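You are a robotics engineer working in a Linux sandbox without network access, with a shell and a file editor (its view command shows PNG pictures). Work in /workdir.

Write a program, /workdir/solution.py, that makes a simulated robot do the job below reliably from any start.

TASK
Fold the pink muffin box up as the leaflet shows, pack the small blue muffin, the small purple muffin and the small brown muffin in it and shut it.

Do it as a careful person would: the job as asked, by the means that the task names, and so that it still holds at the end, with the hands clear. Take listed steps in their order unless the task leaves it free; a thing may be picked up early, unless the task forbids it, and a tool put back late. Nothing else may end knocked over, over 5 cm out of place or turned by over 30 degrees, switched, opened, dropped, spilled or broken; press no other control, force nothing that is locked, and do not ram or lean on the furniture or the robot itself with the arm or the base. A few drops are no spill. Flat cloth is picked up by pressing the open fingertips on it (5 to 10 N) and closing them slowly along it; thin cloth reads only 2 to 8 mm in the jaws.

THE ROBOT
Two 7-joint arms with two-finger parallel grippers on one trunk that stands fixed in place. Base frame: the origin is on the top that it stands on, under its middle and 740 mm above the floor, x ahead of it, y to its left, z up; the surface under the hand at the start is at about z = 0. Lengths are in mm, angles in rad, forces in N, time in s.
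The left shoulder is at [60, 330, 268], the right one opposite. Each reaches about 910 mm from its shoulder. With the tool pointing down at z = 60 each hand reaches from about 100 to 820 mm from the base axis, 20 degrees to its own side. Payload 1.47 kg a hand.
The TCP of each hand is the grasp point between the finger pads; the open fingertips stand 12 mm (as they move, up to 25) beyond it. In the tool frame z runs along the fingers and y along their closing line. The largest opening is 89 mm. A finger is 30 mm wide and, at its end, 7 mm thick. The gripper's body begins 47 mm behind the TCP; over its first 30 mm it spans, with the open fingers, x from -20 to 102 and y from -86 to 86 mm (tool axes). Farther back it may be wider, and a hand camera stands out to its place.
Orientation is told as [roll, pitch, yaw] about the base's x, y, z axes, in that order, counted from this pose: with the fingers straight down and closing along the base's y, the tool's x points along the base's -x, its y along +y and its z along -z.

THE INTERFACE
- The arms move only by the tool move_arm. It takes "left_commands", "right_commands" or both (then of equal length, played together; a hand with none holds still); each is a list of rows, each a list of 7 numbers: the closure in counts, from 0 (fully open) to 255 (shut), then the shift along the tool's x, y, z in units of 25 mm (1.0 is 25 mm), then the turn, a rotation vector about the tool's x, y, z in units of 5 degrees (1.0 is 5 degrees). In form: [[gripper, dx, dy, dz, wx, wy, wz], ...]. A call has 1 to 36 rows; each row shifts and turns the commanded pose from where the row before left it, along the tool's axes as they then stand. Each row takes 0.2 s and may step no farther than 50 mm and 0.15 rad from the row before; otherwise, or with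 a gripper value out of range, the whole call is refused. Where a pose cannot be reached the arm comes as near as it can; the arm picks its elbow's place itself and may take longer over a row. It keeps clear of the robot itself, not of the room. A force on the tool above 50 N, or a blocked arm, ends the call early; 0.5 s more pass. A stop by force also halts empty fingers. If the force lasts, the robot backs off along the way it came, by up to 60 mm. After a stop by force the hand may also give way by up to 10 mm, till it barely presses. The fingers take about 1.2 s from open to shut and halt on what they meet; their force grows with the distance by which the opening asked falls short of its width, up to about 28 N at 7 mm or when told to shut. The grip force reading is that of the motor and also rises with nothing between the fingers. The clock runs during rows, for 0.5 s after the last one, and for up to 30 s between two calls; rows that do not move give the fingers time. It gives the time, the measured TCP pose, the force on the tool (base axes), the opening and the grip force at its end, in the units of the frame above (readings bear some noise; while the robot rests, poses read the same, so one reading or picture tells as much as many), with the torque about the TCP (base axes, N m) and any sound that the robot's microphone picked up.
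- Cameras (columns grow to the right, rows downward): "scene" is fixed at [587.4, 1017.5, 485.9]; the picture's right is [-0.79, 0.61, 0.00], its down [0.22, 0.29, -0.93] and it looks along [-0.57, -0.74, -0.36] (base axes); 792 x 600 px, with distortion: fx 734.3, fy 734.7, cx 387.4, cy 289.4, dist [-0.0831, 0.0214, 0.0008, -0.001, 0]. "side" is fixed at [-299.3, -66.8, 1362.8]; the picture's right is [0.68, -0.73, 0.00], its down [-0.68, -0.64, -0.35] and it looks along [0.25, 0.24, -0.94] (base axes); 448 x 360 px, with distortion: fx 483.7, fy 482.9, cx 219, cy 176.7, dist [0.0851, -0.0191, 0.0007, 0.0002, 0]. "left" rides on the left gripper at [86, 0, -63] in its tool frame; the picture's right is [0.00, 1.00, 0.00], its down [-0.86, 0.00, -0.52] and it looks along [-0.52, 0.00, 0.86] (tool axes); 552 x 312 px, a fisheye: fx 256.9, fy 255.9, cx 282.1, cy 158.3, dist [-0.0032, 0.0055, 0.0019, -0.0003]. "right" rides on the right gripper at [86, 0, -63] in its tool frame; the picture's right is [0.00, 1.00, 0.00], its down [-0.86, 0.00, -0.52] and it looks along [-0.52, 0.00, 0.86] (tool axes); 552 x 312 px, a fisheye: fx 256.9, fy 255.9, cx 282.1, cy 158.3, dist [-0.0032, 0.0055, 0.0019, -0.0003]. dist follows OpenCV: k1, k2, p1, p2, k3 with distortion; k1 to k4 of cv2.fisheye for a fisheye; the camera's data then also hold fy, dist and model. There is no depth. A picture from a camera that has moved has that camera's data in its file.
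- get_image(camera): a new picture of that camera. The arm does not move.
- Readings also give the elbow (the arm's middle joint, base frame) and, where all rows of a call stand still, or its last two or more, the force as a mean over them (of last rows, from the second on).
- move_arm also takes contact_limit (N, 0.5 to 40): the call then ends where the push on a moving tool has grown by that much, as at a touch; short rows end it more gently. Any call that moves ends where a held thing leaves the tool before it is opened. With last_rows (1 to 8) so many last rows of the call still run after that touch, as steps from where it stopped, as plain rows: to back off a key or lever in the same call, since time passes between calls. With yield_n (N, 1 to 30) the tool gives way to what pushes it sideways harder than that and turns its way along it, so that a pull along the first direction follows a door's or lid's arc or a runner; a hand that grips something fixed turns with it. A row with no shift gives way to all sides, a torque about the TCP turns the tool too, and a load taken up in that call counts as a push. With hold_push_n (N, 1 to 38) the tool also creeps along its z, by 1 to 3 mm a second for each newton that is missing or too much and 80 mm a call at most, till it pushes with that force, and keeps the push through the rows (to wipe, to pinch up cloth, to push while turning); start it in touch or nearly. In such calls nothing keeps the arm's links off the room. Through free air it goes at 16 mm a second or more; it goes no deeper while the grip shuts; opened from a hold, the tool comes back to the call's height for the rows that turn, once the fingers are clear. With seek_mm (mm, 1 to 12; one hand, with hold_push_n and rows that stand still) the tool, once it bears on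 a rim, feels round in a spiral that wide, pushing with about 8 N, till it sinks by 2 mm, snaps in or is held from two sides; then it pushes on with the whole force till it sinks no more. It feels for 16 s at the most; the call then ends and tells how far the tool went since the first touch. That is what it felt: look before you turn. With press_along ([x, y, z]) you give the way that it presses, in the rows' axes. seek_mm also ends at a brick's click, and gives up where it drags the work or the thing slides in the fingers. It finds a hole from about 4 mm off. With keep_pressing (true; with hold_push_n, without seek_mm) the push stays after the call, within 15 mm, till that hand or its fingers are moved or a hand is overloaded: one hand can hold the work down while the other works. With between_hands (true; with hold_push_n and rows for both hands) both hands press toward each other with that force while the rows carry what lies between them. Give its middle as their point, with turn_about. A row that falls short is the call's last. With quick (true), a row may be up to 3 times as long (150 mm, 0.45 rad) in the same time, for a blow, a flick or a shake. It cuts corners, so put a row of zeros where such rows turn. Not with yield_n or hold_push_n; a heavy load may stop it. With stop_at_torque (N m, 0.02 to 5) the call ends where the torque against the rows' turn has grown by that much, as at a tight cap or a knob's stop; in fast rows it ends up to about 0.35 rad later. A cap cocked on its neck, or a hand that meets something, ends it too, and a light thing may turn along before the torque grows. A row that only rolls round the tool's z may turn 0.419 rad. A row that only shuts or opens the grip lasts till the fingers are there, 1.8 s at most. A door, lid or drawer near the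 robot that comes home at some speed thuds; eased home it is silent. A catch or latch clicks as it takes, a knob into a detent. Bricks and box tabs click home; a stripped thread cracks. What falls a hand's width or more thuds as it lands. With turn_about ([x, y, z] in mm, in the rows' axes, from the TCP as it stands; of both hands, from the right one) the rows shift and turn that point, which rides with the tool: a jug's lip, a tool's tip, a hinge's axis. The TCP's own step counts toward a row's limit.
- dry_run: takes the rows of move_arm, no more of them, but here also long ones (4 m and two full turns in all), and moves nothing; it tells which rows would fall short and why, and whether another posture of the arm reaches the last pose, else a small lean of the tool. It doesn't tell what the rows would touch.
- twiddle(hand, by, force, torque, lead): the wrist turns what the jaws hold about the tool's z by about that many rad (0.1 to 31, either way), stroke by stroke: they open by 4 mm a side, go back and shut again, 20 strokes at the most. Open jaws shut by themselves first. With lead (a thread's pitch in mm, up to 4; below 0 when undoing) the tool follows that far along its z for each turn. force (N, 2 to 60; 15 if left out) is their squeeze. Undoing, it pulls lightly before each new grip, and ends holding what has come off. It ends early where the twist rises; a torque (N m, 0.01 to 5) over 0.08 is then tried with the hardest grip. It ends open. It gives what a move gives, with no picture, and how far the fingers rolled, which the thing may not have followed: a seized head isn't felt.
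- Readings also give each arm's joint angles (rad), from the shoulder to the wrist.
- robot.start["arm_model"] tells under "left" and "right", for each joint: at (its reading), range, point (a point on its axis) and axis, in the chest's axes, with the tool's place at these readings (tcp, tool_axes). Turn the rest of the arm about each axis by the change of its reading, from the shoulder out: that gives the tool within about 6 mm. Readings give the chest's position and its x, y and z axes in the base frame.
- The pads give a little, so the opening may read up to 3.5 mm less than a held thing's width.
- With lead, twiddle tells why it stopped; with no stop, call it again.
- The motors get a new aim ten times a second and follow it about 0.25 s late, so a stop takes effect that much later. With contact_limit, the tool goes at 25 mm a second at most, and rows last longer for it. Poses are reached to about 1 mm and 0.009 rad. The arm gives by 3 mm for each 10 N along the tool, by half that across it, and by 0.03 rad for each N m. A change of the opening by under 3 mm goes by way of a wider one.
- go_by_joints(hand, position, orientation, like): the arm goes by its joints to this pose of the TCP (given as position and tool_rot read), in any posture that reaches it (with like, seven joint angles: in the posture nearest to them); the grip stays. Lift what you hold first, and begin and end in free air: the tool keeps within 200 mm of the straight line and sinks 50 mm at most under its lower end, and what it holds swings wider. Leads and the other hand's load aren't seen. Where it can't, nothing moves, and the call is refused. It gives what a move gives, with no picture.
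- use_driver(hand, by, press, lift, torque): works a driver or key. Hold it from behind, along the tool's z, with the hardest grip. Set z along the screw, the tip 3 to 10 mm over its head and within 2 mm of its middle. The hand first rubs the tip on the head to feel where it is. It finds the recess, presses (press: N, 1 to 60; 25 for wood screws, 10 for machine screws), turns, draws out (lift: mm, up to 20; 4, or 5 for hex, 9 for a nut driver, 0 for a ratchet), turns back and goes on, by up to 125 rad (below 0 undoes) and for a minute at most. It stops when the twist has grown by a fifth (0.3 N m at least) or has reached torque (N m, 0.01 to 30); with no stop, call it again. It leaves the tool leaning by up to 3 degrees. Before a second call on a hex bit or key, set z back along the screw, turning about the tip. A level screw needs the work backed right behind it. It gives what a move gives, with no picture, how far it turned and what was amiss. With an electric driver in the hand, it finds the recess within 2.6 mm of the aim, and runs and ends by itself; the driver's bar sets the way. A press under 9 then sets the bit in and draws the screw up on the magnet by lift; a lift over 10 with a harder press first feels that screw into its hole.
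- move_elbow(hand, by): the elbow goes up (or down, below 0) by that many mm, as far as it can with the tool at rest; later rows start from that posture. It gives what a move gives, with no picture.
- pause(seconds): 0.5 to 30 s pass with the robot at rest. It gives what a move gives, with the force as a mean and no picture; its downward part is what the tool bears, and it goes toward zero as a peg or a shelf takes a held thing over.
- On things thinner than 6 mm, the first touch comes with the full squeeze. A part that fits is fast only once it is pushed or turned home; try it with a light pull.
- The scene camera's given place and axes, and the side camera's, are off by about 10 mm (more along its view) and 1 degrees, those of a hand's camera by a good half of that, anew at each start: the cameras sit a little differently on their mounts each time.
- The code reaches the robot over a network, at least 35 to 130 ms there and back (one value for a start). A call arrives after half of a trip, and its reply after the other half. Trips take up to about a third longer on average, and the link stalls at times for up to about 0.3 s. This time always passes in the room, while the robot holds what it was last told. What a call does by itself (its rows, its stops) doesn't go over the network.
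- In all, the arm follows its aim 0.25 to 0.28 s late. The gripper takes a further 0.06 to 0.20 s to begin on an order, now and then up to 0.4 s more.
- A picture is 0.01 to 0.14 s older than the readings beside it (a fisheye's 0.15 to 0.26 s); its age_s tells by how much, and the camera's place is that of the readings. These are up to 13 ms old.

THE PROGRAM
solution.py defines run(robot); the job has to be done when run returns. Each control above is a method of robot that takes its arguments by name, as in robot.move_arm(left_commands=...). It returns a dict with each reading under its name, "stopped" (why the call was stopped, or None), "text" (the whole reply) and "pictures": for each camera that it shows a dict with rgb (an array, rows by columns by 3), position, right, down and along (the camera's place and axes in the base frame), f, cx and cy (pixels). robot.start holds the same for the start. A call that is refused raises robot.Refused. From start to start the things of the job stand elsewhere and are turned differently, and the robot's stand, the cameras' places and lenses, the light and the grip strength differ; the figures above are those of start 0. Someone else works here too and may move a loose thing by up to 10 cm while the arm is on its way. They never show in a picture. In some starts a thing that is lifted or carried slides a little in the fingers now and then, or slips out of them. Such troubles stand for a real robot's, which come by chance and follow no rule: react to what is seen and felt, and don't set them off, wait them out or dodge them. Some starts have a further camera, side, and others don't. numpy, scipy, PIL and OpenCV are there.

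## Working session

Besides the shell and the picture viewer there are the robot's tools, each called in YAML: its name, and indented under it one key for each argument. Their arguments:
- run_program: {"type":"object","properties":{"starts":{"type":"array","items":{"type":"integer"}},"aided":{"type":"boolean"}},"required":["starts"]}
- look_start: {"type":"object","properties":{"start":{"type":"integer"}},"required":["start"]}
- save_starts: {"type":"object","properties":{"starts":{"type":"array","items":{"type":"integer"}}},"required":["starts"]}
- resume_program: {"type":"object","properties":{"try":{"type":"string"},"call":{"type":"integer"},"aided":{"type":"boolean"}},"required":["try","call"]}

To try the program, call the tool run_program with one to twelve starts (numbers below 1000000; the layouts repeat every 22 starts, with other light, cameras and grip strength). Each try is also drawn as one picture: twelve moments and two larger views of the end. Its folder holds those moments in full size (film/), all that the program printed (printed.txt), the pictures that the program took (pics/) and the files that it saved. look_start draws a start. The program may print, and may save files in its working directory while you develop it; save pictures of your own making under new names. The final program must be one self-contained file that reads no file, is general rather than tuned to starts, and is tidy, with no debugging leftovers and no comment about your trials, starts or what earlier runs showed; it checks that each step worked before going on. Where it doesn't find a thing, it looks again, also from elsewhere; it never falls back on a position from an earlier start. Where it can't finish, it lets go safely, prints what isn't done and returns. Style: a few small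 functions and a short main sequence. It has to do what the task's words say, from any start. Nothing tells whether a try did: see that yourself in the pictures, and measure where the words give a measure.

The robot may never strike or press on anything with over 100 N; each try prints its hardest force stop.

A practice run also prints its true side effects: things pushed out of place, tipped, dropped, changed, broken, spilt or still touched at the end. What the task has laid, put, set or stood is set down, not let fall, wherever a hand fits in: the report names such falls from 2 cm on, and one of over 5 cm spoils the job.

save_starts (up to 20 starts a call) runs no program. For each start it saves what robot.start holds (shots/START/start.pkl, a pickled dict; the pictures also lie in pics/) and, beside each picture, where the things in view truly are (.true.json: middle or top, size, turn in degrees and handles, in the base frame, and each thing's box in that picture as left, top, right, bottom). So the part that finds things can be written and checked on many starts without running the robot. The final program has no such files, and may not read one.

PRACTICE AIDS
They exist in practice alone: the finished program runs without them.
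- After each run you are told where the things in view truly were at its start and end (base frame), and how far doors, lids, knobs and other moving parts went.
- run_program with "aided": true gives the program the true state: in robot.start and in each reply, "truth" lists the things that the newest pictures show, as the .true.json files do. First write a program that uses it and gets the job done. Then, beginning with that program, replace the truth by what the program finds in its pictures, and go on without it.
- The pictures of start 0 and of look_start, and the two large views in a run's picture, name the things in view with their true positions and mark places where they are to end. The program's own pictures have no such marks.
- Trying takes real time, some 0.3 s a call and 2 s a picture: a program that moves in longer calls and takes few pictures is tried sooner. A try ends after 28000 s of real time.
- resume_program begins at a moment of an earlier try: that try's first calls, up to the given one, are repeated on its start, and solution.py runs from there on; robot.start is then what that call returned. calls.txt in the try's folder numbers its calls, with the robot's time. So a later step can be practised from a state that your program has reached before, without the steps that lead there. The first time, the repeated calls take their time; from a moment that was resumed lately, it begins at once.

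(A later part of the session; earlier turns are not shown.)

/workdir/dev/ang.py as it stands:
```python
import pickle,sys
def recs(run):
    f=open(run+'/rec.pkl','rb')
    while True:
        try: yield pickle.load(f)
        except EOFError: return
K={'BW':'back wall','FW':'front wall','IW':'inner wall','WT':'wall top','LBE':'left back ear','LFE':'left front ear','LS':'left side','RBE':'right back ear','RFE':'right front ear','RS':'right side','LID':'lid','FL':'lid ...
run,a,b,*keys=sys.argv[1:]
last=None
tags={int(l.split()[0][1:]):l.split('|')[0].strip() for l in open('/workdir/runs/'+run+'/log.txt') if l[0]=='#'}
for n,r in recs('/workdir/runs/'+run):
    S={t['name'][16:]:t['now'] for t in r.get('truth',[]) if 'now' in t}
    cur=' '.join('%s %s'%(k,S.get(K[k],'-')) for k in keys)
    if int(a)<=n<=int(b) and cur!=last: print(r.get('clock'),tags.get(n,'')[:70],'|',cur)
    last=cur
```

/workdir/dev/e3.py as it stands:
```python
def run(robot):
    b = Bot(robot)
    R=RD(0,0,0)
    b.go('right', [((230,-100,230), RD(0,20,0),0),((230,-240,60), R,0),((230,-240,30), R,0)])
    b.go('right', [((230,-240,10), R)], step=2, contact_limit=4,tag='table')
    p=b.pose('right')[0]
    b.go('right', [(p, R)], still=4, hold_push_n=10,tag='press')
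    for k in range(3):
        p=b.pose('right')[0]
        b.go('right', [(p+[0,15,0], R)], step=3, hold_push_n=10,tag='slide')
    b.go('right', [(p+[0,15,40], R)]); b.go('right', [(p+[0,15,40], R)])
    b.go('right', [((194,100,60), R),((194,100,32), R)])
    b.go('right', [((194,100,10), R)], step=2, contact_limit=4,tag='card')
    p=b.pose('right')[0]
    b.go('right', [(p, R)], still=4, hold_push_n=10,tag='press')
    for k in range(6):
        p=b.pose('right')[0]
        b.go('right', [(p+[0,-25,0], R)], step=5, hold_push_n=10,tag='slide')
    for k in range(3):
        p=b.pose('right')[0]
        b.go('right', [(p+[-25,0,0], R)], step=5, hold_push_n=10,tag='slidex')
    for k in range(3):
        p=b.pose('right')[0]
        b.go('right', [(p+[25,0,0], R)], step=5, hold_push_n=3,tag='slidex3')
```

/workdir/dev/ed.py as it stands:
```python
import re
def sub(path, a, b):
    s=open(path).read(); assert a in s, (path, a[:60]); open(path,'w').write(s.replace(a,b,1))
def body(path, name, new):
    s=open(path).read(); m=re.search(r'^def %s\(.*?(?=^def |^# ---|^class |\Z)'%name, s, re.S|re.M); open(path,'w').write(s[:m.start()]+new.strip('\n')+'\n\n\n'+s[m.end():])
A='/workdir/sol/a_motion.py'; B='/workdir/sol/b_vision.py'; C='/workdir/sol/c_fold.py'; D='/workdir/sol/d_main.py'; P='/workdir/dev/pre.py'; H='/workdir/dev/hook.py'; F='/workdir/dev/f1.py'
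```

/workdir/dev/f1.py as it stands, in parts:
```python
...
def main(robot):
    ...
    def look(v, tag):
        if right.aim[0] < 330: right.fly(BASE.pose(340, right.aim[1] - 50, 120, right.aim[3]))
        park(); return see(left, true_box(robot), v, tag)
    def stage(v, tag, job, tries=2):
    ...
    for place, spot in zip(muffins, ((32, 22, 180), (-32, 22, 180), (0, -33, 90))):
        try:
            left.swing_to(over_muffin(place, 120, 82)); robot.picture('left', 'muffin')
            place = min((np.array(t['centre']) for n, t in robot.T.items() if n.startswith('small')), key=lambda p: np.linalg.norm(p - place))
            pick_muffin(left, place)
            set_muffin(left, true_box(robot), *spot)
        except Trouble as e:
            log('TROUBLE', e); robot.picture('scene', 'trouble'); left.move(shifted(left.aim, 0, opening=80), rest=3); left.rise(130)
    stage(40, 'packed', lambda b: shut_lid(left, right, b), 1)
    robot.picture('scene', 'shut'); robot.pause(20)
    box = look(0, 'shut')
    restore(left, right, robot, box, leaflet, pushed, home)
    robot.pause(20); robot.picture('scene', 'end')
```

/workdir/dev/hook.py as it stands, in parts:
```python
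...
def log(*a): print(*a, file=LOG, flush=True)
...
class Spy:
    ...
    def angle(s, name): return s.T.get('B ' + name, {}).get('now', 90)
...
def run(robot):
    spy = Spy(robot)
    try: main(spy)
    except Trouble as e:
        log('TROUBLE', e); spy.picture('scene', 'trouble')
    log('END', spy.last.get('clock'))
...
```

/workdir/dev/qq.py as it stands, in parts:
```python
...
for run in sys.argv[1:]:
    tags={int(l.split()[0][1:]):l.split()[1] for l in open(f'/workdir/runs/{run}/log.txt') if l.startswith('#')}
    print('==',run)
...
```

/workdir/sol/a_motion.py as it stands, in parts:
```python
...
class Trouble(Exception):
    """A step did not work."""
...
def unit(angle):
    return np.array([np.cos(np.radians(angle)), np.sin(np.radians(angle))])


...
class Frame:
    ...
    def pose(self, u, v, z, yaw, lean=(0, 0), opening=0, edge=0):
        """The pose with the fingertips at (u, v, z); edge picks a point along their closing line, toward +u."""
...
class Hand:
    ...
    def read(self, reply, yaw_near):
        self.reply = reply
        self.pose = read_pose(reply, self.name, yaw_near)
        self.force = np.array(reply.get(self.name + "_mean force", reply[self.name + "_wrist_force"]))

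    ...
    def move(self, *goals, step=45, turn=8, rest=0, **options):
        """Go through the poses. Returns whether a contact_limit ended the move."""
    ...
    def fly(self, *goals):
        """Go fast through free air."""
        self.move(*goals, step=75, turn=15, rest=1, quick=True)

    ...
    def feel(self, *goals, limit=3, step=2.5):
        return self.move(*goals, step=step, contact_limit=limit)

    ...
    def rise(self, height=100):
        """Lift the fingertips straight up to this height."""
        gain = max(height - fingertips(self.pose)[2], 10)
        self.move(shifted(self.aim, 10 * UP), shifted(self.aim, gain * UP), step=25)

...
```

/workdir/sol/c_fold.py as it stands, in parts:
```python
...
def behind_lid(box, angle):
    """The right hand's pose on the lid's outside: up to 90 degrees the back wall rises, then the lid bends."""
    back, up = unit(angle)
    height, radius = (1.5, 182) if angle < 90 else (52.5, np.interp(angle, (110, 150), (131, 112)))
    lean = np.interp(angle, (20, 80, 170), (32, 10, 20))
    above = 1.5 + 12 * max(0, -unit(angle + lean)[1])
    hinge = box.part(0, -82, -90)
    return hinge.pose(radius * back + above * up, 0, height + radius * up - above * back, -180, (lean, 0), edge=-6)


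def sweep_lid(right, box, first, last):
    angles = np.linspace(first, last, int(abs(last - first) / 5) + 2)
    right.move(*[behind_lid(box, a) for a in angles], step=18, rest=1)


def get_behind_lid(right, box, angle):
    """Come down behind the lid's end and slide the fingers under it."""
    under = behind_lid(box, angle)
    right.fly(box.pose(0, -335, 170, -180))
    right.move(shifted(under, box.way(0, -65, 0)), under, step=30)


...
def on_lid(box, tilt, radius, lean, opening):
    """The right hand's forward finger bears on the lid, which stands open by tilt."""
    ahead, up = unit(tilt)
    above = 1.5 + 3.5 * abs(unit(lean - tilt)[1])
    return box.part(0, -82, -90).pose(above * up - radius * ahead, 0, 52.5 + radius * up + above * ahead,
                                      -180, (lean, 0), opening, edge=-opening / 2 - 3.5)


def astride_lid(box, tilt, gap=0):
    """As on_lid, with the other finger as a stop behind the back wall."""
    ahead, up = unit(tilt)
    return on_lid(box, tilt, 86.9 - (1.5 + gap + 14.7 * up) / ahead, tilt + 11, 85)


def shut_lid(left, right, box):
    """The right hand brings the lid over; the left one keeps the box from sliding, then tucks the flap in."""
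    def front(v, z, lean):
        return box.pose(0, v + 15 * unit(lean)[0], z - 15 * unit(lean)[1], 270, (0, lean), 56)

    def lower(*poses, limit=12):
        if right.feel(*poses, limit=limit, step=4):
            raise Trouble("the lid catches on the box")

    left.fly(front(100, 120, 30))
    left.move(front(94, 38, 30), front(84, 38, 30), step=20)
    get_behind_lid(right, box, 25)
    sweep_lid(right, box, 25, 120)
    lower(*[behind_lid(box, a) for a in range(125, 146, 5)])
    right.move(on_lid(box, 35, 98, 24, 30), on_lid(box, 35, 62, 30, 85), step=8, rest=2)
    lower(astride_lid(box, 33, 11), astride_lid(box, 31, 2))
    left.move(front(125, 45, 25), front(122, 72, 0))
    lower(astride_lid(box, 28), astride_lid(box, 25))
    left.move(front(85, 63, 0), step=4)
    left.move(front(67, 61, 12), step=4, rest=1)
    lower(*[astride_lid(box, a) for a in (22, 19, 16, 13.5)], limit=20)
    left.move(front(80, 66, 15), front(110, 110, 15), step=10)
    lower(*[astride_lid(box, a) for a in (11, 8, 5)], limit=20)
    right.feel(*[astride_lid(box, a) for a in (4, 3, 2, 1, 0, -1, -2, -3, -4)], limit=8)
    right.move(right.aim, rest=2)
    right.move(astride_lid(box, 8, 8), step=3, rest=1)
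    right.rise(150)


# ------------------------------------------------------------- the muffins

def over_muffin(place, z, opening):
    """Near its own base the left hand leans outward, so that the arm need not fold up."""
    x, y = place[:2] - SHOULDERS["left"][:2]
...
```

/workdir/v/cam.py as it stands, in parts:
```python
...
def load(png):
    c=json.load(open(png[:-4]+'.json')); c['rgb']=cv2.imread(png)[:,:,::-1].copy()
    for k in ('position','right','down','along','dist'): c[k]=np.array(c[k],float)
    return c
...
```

```bash
cd /workdir; cat > dev/tail.py <<'E'
import sys,subprocess
run,pat,*keys=sys.argv[1:]
L=[l for l in open(f'/workdir/runs/{run}/log.txt')]
i=next(i for i,l in enumerate(L) if l[0]=='#' and l.split()[1]==pat)
out=subprocess.run(['python3','/workdir/dev/ang.py',run,L[i].split()[0][1:],'9999',*keys],capture_output=True,text=True).stdout
print(out.replace(' row',' r').replace('  ',' '), *[l[:100] for l in L if 'TROUBLE' in l])
E
for s in 0 1 12 7; do echo == $s; python3 dev/tail.py 051_start$s shut_lid LID BW FL LW IW FW| head -24 | cut -c1-130; grep TROUBLE runs/051_start$s/log.txt; done
```

```text
== 0
713.9 #383 shut_lid L[329.6 344.8 113.3] w56 | LID - BW 33.9 FL 66.7 LW - IW 91.6 FW 89.4
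717.1 #385 get_behind_lid R[ 335.5 -102.2 171.1] w0 | LID -0.1 BW - FL 66.7 LW - IW 91.6 FW 89.4
719.1 #386 get_behind_lid R[334.6 -20.8 72.5] w0 F[-1 -1 1] | LID -0.0 BW - FL 74.8 LW 92.1 IW 91.6 FW 89.4
724.3 #387 sweep_lid R[330.3 202.7 160.7] w0 | LID 28.0 BW - FL 66.9 LW 92.1 IW 91.8 FW 89.4
728.0 #388 lower R[331.2 235.5 117.7] w0 | LID 53.4 BW - FL 66.8 LW 92.1 IW 92.5 FW 89.4
731.7 #389 shut_lid R[332.4 158.7 66.8] w85 | LID 52.9 BW 90.5 FL 66.8 LW - IW 93.3 FW 89.4
733.9 #390 lower R[331.6 177.8 61.4] w85 | LID 57.5 BW 90.5 FL 66.7 LW - IW 93.4 FW 89.5
735.5 #391 shut_lid L[328.3 367.9 71.5] w56 | LID 57.3 BW 90.5 FL 66.7 LW 92.1 IW 93.4 FW 89.5
736.6 #392 lower R[332.3 182.1 60.8] w85 F[ 1 -1 0] | LID 60.5 BW 90.5 FL 66.7 LW 92.1 IW 93.4 FW 89.5
739.4 #393 shut_lid L[329.3 330.2 62.9] w56 F[ 0 2 -1] | LID 58.9 BW 90.5 FL 86.2 LW 92.0 IW 93.4 FW 89.5
741.0 #394 shut_lid L[330.1 311.9 58.4] w56 | LID 58.6 BW 90.5 FL 103.6 LW 92.0 IW 93.4 FW 89.5
742.5 #395 lower R[331.8 185.6 56.5] w86 F[-1 -2 4] | LID 71.3 BW 90.3 FL 119.4 LW - IW 93.4 FW 89.5
744.7 #396 shut_lid L[328.9 355.3 106.8] w56 | LID 73.6 BW 90.5 FL 67.6 LW 92.0 IW - FW 89.4
745.9 #397 lower R[332.2 188.2 50.1] w85 | LID 82.3 BW 90.5 FL 59.8 LW 92.0 IW - FW 89.5
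748.4 #398 shut_lid R[332.5 192. 49.5] w87 F[-1 2 8] | LID 87.5 BW 89.4 FL 29.9 LW 92.0 IW - FW 89.5
749.6 #399 shut_lid R[332.5 192. 49.4] w87 F[-1 2 8] | LID 87.6 BW 89.3 FL 29.0 LW 92.0 IW - FW 89.5
751.5 #400 shut_lid R[332.5 178.8 50.5] w85 | LID 83.3 BW 86.7 FL 50.6 LW 92.0 IW 93.5 FW 89.5
753.1 #401 rise R[332.1 179. 147.5] w85 | LID 56.6 BW 69.2 FL 50.9 LW 92.0 IW 93.5 FW 89.5
None #402 main pic scene | LID 56.7 BW 69.2 FL 50.9 LW 92.0 IW 93.5 FW 89.5
773.9 #403 pause pause | LID 56.7 BW 69.1 FL 50.9 LW 92.0 IW 93.5 FW 89.5
775.9 #404 park R[ 431.3 -249.9 103.2] w0 | LID 50.7 BW - FL 50.9 LW 92.0 IW 93.5 FW 89.5
778.1 #405 see L[416.9 244.6 215.1] w0 | LID 50.7 BW 50.6 FL 50.9 LW 92.0 IW 93.5 FW 89.5
781.5 #407 restore L[429.9 242.7 109.9] w70 | LID 51.6 BW 51.3 FL 60.2 LW 92.0 IW 93.5 FW 89.5
782.6 #408 restore L[430.4 245.3 26.1] w70 | LID 51.6 BW 51.3 FL - LW 92.0 IW 93.5 FW 89.5
== 1
715.6 #382 shut_lid L[326.4 343.6 112.2] w56 | LID - BW 34.2 FL - LW - IW 91.1 FW 89.4
718.9 #384 get_behind_lid R[ 337.2 -104.2 169.7] w0 | LID -0.1 BW - FL 89.7 LW - IW 91.1 FW 89.4
721.8 #385 get_behind_lid R[333. -22.4 75. ] w0 | LID -0.1 BW - FL 89.7 LW 90.2 IW 91.1 FW 89.4
727.0 #386 sweep_lid R[329.8 204.8 161.3] w0 F[-1 -2 0] | LID 28.7 BW - FL 89.7 LW 90.2 IW 91.4 FW 89.4
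731.4 #387 lower R[329.7 236.2 117.3] w0 | LID 53.9 BW - FL 89.6 LW 90.2 IW 91.9 FW 89.4
735.1 #388 shut_lid R[331.2 159.3 67.2] w86 | LID 53.3 BW 90.5 FL 89.5 LW - IW 92.6 FW 89.4
738.0 #389 lower R[330.1 176.8 61.1] w86 F[0 0 2] | LID 57.4 BW 90.5 FL 89.5 LW - IW 92.9 FW 89.5
739.6 #390 shut_lid L[328.7 368. 72.5] w56 | LID 57.5 BW 90.5 FL 89.5 LW 90.2 IW 92.9 FW 89.5
740.9 #391 lower R[330.3 181.6 60.1] w86 | LID 61.0 BW 90.4 FL 89.5 LW - IW 92.9 FW 89.4
743.6 #392 shut_lid L[328.3 330.7 61.9] w56 | LID 61.4 BW 90.5 FL 89.5 LW - IW 93.0 FW 89.4
745.2 #393 shut_lid L[329.4 312.7 58.3] w56 | LID 60.9 BW 90.5 FL 106.1 LW - IW 93.0 FW 89.4
746.7 #394 lower R[330.9 186.9 57.3] w87 F[ 0 -1 5] | LID 70.4 BW 90.4 FL 120.0 LW - IW 93.0 FW 89.4
749.0 #395 shut_lid L[327.7 355.4 106.9] w56 | LID 73.6 BW 90.5 FL 97.0 LW 90.2 IW - FW 89.4
750.2 #396 lower R[330.7 188.5 49. ] w86 | LID 83.6 BW 90.5 FL 95.1 LW 90.2 IW - FW 89.4
752.7 #397 shut_lid R[331. 190.1 44.4] w86 F[0 0 4] | LID 92.0 BW 90.5 FL - LW 90.2 IW 93.0 FW 89.4
755.9 #399 shut_lid R[331.3 179.4 49.9] w86 | LID 83.7 BW 86.7 FL 92.1 LW 90.1 IW - FW 89.4
757.6 #400 rise R[331.2 177.8 148.9] w85 | LID 57.1 BW 68.4 FL 89.9 LW 90.1 IW 93.0 FW 89.4
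None #401 main pic scene | LID 57.2 BW 68.4 FL 89.9 LW 90.1 IW 93.0 FW 89.4
778.3 #402 pause pause | LID 57.1 BW 68.6 FL 89.8 LW 90.1 IW 93.0 FW 89.4
781.2 #403 park R[ 430.2 -250.4 108.3] w0 | LID - BW - FL 89.8 LW 90.1 IW 93.1 FW 89.4
783.4 #404 see L[414.2 240.9 215.2] w0 | LID 53.2 BW 51.2 FL 89.8 LW 90.1 IW 93.1 FW 89.4
787.9 #407 restore L[428.4 244.1 26. ] w70 | LID 53.1 BW 50.8 FL - LW 90.4 IW 93.1 FW 89.4
790.5 #408 restore L[302.3 197.2 27.2] w70 | LID 51.3 BW 49.1 FL - LW 90.3 IW 93.1 FW 89.5
791.8 #409 restore L[312.8 195.9 117.2] w70 | LID 51.3 BW 49.1 FL 89.8 LW 90.3 IW 93.1 FW 89.5
== 12
762.0 #406 shut_lid L[392.7 121. 111.9] w56 | LID - BW - FL 73.2 LW - IW 91.3 FW 89.4
765.3 #408 get_behind_lid R[ 399.9 -328.2 171.8] w0 | LID -0.1 BW - FL 73.2 LW - IW 91.3 FW 89.4
767.5 #409 get_behind_lid R[ 400.3 -246.2 73.5] w0 | LID -0.1 BW - FL 73.2 LW 92.4 IW 91.3 FW 89.4
772.7 #410 sweep_lid R[394.8 -18.7 160.1] w0 F[-2 -1 0] | LID 29.2 BW - FL 73.1 LW 92.4 IW 91.6 FW 89.4
777.2 #411 lower R[394.8 11.4 117.4] w0 | LID 53.8 BW - FL 73.0 LW 92.4 IW 92.1 FW 89.4
780.9 #412 shut_lid R[396.3 -66. 66.3] w86 | LID 53.5 BW 90.5 FL 73.0 LW 92.4 IW 92.3 FW 89.4
782.9 #413 lower R[395.7 -46.8 61.2] w86 | LID 57.7 BW 90.5 FL 73.0 LW 92.4 IW 92.4 FW 89.5
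784.6 #414 shut_lid L[392.5 144.6 72.6] w56 | LID 57.4 BW 90.5 FL 73.0 LW 92.4 IW 92.4 FW 89.4
785.8 #415 lower R[395.8 -41.9 61.1] w86 | LID 61.2 BW 90.5 FL 73.0 LW 92.4 IW 92.4 FW 89.4
788.5 #416 shut_lid L[393.2 107.1 62.5] w56 F[-1 1 -1] | LID 60.2 BW 90.5 FL 83.5 LW 92.4 IW 92.4 FW 89.4
790.1 #417 shut_lid L[393.1 88.2 58.2] w56 | LID 60.2 BW 90.5 FL 103.8 LW 92.4 IW 92.4 FW 89.4
791.5 #418 lower R[396.3 -38.6 55.5] w86 F[ 0 -1 3] | LID 72.1 BW 90.5 FL 118.2 LW 92.4 IW 92.4 FW 89.4
793.8 #419 shut_lid L[393. 131.4 107. ] w56 | LID 73.4 BW 90.5 FL 95.1 LW 92.4 IW - FW 89.4
795.6 #420 lower R[397.3 -32.1 56.4] w88 F[-3 2 11] | LID 78.3 BW 86.0 FL 89.6 LW 92.3 IW - FW 89.4
798.5 #421 shut_lid R[399.5 -29.6 55.5] w86 F[ 0 -2 3] r 9: TOUCH | LID 77.1 BW 87.2 FL 91.1 LW 92.1 IW - FW 89.4
802.0 #423 shut_lid R[399.2 -43.2 54.4] w87 F[1 1 6] | LID 78.3 BW 86.1 FL 89.7 LW 92.1 IW 92.5 FW 89.4
803.6 #424 rise R[396.2 -44.6 145.4] w85 | LID 56.5 BW 70.4 FL 73.7 LW 92.1 IW 92.5 FW 89.4
824.4 #426 pause pause | LID 56.7 BW 70.4 FL 73.7 LW 92.1 IW 92.5 FW 89.4
827.2 #427 park R[ 431.5 -435.2 105.8] w0 | LID - BW - FL 73.7 LW 92.1 IW 92.5 FW 89.4
829.4 #428 see L[479.9 18.4 215. ] w0 | LID 45.0 BW 49.4 FL 73.7 LW 92.1 IW 92.5 FW 89.4
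834.1 #431 restore L[493.8 20.6 25.2] w69 | LID 45.0 BW 49.4 FL - LW 92.1 IW 92.5 FW 89.4
838.0 #432 restore L[292.3 -55.1 26.1] w69 | LID 43.4 BW 47.5 FL - LW 92.0 IW 92.5 FW 89.4
839.4 #433 restore L[301.8 -55.4 116.4] w69 | LID 43.4 BW 47.5 FL 73.6 LW 92.0 IW 92.5 FW 89.4
845.9 #437 restore L[328.3 330.4 300.1] w0 | LID 43.4 BW 47.5 FL 73.6 LW 92.0 IW - FW -
== 7
763.6 #411 shut_lid L[381.4 134.2 112.3] w56 | LID - BW - FL 90.2 LW - IW 91.0 FW 89.4
765.4 #412 shut_lid L[382.2 117.3 30.1] w56 | LID - BW 34.4 FL - LW - IW 91.0 FW 89.4
766.8 #413 get_behind_lid R[ 389.7 -313.7 171. ] w0 | LID -0.1 BW - FL 90.2 LW - IW 91.0 FW 89.4
769.7 #414 get_behind_lid R[ 387.9 -233. 74.2] w0 | LID -0.1 BW - FL 90.2 LW 91.6 IW 91.0 FW 89.4
774.9 #415 sweep_lid R[384.4 -6.4 161.4] w0 | LID 28.3 BW - FL 90.2 LW 91.6 IW 91.1 FW 89.4
778.6 #416 lower R[384.4 26.1 118.1] w0 | LID 53.6 BW - FL 90.1 LW 91.6 IW 91.4 FW 89.4
782.3 #417 shut_lid R[385.9 -50.7 67.2] w86 | LID 53.2 BW 90.5 FL 90.0 LW 91.6 IW 91.8 FW 89.4
784.4 #418 lower R[385.7 -32.8 61.6] w85 F[ 1 -2 0] | LID 57.2 BW 90.5 FL 90.0 LW - IW 91.9 FW 89.5
786.1 #419 shut_lid L[381.6 157.9 72.3] w56 | LID 56.5 BW 90.5 FL 90.0 LW 91.6 IW 91.9 FW 89.4
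787.5 #420 lower R[384.7 -27.8 61.4] w86 F[0 0 3] | LID 60.0 BW 90.5 FL 90.0 LW 91.6 IW 91.9 FW 89.4
790.3 #421 shut_lid L[382.7 120.8 63.2] w56 | LID 60.0 BW 90.5 FL 90.0 LW - IW 91.9 FW 89.4
791.9 #422 shut_lid L[382.7 103. 57.6] w56 | LID 59.6 BW 90.5 FL 104.8 LW - IW 91.9 FW 89.4
793.4 #423 lower R[385. -23.5 57. ] w86 F[-1 -1 5] | LID 71.6 BW 89.7 FL 119.2 LW 91.6 IW 91.9 FW 89.4
795.7 #424 shut_lid L[380.9 145.2 106.1] w56 | LID 73.2 BW 90.5 FL 95.1 LW 91.6 IW - FW 89.4
797.6 #425 lower R[386.2 -18. 56.9] w89 F[-2 2 11] | LID 78.4 BW 86.0 FL 89.7 LW 91.6 IW - FW 89.4
800.3 #426 shut_lid R[388.4 -15.4 53.1] w86 F[ 0 2 14] | LID 78.4 BW 86.0 FL 89.6 LW 91.3 IW - FW 89.4
803.5 #428 shut_lid R[386.7 -30.6 52.4] w87 F[1 0 3] | LID 78.3 BW 86.1 FL 89.7 LW 91.2 IW 91.9 FW 89.4
805.3 #429 rise R[385. -30.3 148.1] w85 | LID 56.4 BW 69.5 FL 89.9 LW 91.2 IW 91.9 FW 89.4
826.1 #431 pause pause | LID 56.4 BW 69.4 FL 89.9 LW 91.2 IW 92.0 FW 89.4
828.3 #432 park R[ 430.3 -435.7 106.4] w0 | LID - BW - FL 89.9 LW 91.2 IW 92.0 FW 89.4
830.6 #433 see L[470.5 33.4 215.1] w0 | LID 45.4 BW 49.5 FL 89.9 LW 91.2 IW 92.0 FW 89.4
835.2 #436 restore L[484.4 36.1 25.8] w70 | LID 45.4 BW 49.5 FL - LW 91.2 IW 92.0 FW 89.4
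838.8 #437 restore L[301.2 -32.4 26.3] w70 | LID 43.9 BW 47.9 FL - LW 91.2 IW 92.1 FW 89.4
840.0 #438 restore L[310.6 -32. 115.7] w70 | LID 43.9 BW 47.9 FL 89.9 LW 91.2 IW 92.1 FW 89.4
```

```bash
cd /workdir; for s in 0 12 5; do sed -n '/shut_lid/,/pause/p' runs/051_start$s/log.txt | grep -o -E '^#[0-9]+ [a-z_]+|B\([^)]*\)' | tr '\n' ' '; echo; done; python3 - <<'E'
import pickle,runpy,os,numpy as np
os.chdir('/tmp'); S=runpy.run_path('/workdir/solution.py')
f=open('/workdir/runs/051_start1/rec.pkl','rb')
while True:
    try: n,r=pickle.load(f)
    except EOFError: break
    if 388<=n<=398:
        p=S['read_pose'](r,'right',-180); T={t['name'][16:]:t for t in r['truth']}
        A=S['tool_axes'](p); tip=S['fingertips'](p); y=A[:,1]*np.sign(A[1,1]); front=tip+y*p[6]/2; rear=tip-y*p[6]/2
        piv=np.array(T['lid']['pivot']); phi=np.radians(180-90.5-T['lid']['now'])
        d=front-piv
        print(n,p.round(1),'piv',piv,'phi %.1f'%np.degrees(phi),'s %.1f h %.1f'%(d[1]*np.cos(phi)+d[2]*np.sin(phi),-d[1]*np.sin(phi)+d[2]*np.cos(phi)),'rear',(rear-piv).round(1))
E
sed -n '/raise_back_wall/,/muffin/p' runs/051_start0/log.txt | cut -c1-150 | grep -v -e touch_down -e ' rise '
```

```text
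#383 shut_lid #384 shut_lid #385 get_behind_lid #386 get_behind_lid #387 sweep_lid #388 lower B(332,232 y1.0) #389 shut_lid #390 lower #391 shut_lid #392 lower B(332,239 y1.0) #393 shut_lid #394 shut_lid #395 lower B(332,240 y1.0) #396 shut_lid B(331,242 y1.0) #397 lower B(332,244 y1.0) #398 shut_lid #399 shut_lid #400 shut_lid B(332,243 y1.0) #401 rise B(331,244 y1.0) #402 main #403 pause 
#406 shut_lid #407 shut_lid #408 get_behind_lid #409 get_behind_lid #410 sweep_lid #411 lower #412 shut_lid #413 lower #414 shut_lid #415 lower B(394,13 y1.0) #416 shut_lid B(394,14 y1.0) #417 shut_lid #418 lower B(395,15 y1.0) #419 shut_lid B(394,16 y1.0) #420 lower B(395,17 y1.0) #421 shut_lid #422 shut_lid #423 shut_lid #424 rise B(395,18 y1.0) #425 main #426 pause 
#412 shut_lid #413 shut_lid B(397,-3 y0.0) #414 get_behind_lid #415 get_behind_lid B(397,-2 y0.0) #416 sweep_lid B(398,-3 y1.0) #417 lower B(397,-2 y0.0) #418 shut_lid #419 lower #420 shut_lid #421 lower B(397,5 y0.0) #422 shut_lid #423 shut_lid #424 lower B(398,5 y0.0) #425 shut_lid B(397,10 y0.0) #426 lower B(397,12 y0.0) #427 shut_lid #428 shut_lid #429 shut_lid #430 rise #431 main #432 pause 
388 [ 331.4  152.4   79.  -178.9    0.7  -30.1   85.6] piv [332. 150.  53.] phi 36.2 s 58.4 h 1.4 rear [ -0.1 -27.8  -7.3]
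389 [ 330.2  167.6   71.2 -178.9    0.7  -42.4   85.6] piv [332. 150.  53.] phi 32.1 s 69.1 h 0.3 rear [ -1.3  -4.8 -20.8]
390 [ 330.6  167.3   70.9 -179.1    0.6  -42.4   85.6] piv [332. 150.  53.] phi 32.0 s 68.7 h 0.3 rear [ -1.   -5.1 -21.1]
391 [ 330.4  173.5   71.1 -179.     0.6  -36.4   85.6] piv [332. 158.  53.] phi 28.5 s 66.5 h 0.8 rear [ -1.1 -10.8 -18.3]
392 [ 330.3  173.5   70.6 -179.     0.6  -36.3   85.6] piv [332. 158.  53.] phi 28.1 s 66.3 h 0.8 rear [ -1.2 -10.9 -18.8]
393 [ 330.4  173.3   71.  -179.     0.6  -36.4   85.6] piv [332. 158.  53.] phi 28.6 s 66.3 h 0.7 rear [ -1.1 -11.  -18.4]
394 [ 331.   181.4   69.3 -179.1    0.3  -24.7   86.9] piv [332. 160.  53.] phi 19.1 s 70.1 h -0.5 rear [ -0.4 -12.6 -13.8]
395 [ 330.4  180.3   66.6 -179.     0.4  -24.3   85.6] piv [332. 161.  53.] phi 15.9 s 66.6 h 0.5 rear [ -1.  -14.1 -16.5]
396 [ 330.8  184.8   62.2 -179.     0.3  -15.8   85.6] piv [331. 163.  53.] phi 5.9 s 67.1 h 0.8 rear [  0.5 -15.6 -15.6]
397 [ 331.   188.3   57.7 -179.    -0.1   -7.6   86.2] piv [331. 163.  53.] phi -2.5 s 69.9 h 0.1 rear [  0.8 -15.6 -14.3]
398 [ 331.   188.2   57.7 -179.    -0.1   -7.6   86.2] piv [331. 163.  53.] phi -2.5 s 69.8 h 0.1 rear [  0.8 -15.7 -14.3]
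#328 raise_back_wall L[332.7 258.7 120.5] w0 |
#331 hold_down L[331.2 254.9 7.7] w0 F[ 2 -2 8] |
#332 hold_down L[331.3 254.9 7.5] w0 F[ 0 -2 15] | B(331,231 y0.0)
#333 raise_back_wall R[333.9 -58.3 92.9] w76 |
#334 raise_back_wall R[331.7 -58.4 17.8] w76 |
#335 raise_back_wall R[331. -55.6 16. ] w3 F[-1 2 0] | FL89
#336 raise_back_wall R[331.4 -19.4 124.2] w3 F[ 0 4 -3] | B(331,230 y1.0) LID3 FL74
#337 raise_back_wall R[330.4 -20.8 122.5] w60 | LID0 FL67
#338 raise_back_wall R[329.5 -2. 180.9] w60 | BW18
#339 get_behind_lid R[ 329.2 -104.8 168.8] w0 |
#340 get_behind_lid R[330.9 -37.2 28.6] w0 F[ 0 -2 2] | FL97
#341 sweep_lid R[331.8 163.3 180.7] w0 | B(331,231 y1.0) LID10 FL67
#342 sweep_lid R[331.6 1. 115.7] w0 | LID0
#343 raise_back_wall R[331.4 -88.3 170.1] w0 | BW34
#345 park R[ 427.9 -252.3 105. ] w0 |
#346 see L[414.5 268.6 213.1] w0 |
#347 see pic left |
#348 swing_to L[398.9 501.8 214.6] w0 |
#349 main pic left |
#350 swing_to L[121.6 495.3 118.6] w82 |
#351 main pic left |
#352 pick_muffin L[121.5 498.2 16.9] w82 |
```

```bash
cd /workdir; cat > /tmp/e.py <<'E'
import sys; sys.path.insert(0,'dev')
from ed import *
body(C,'astride_lid','')
body(C,'shut_lid','''
def shut_lid(left, right, box):
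    """The right hand brings the lid over; the left one keeps the box from sliding, then tucks the flap in."""
    def front(v, z, lean):
        return box.pose(0, v + 15 * unit(lean)[0], z - 15 * unit(lean)[1], 270, (0, lean), 56)

    def astride(tilt, radius=76):
        return on_lid(box, tilt, radius, tilt + 11, 85)

    def lower(*poses, limit=12):
        if right.feel(*poses, limit=limit, step=4):
            raise Trouble("the lid catches on the box")

    left.fly(front(100, 120, 30))
    left.move(front(94, 38, 30), front(83, 38, 30), step=20)
    get_behind_lid(right, box, 25)
    sweep_lid(right, box, 25, 120)
    lower(*[behind_lid(box, a) for a in range(125, 146, 5)])
    right.move(on_lid(box, 35, 98, 24, 30), on_lid(box, 35, 62, 30, 85), step=8, rest=2)
    lower(astride(33, 64), astride(28, 72), astride(24))
    left.move(front(125, 45, 25), front(122, 72, 0))
    left.move(front(85, 63, 0), step=4)
    left.move(front(67, 62, 12), step=4, rest=1)
    lower(*map(astride, (21, 18, 15)), limit=20)
    left.move(front(70, 64, 20), step=2, turn=3)
    lower(*map(astride, (12, 10, 8)), limit=20)
    left.move(front(80, 68, 20), front(110, 110, 20), step=10)
    lower(astride(5), limit=20)
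    right.feel(*map(astride, range(4, -4, -1)), limit=10)
    right.move(right.aim, rest=2)
    right.move(astride(8, 70), step=3, rest=1)
    right.rise(150)
''')
sub(C,"height, radius = (1.5, 182) if angle < 90 else (52.5, np.interp(angle, (110, 150), (131, 112)))","height, radius = (1.5, np.interp(angle, (40, 80), (182, 170))) if angle < 90 else (52.5, np.interp(angle, (110, 150), (119, 112)))")
s=open(F).read()
import re
s=re.sub(r"VARIANT.update\(\{.*\}\.get", "VARIANT.update({152: dict(flap=118), 126: dict(flap=152), 138: dict(flap=140), 74: dict(flap=128), 170: dict(flap=140), 133: dict(flap=118), 161: dict(flap=152)}.get", s)
s=s.replace("""    stage(40, 'packed', lambda b: shut_lid(left, right, b), 1)
""","""    for k in range(3):
        stage(40, 'packed', lambda b: shut_lid(left, right, b), 1)
        look(0, 'shut')
        if robot.angle('lid') > 80: break
""")
open(F,'w').write(s)
E
python3 /tmp/e.py; dev/mk f1; dev/chk 0 3 2>&1 | grep -v 'GAP 1[56]'
```

```text
== 0
time 547
== 3
time 551
  WARN right {'joint7': 0} >> #350 restore R[ 480. -176. 300.] w70 |
```

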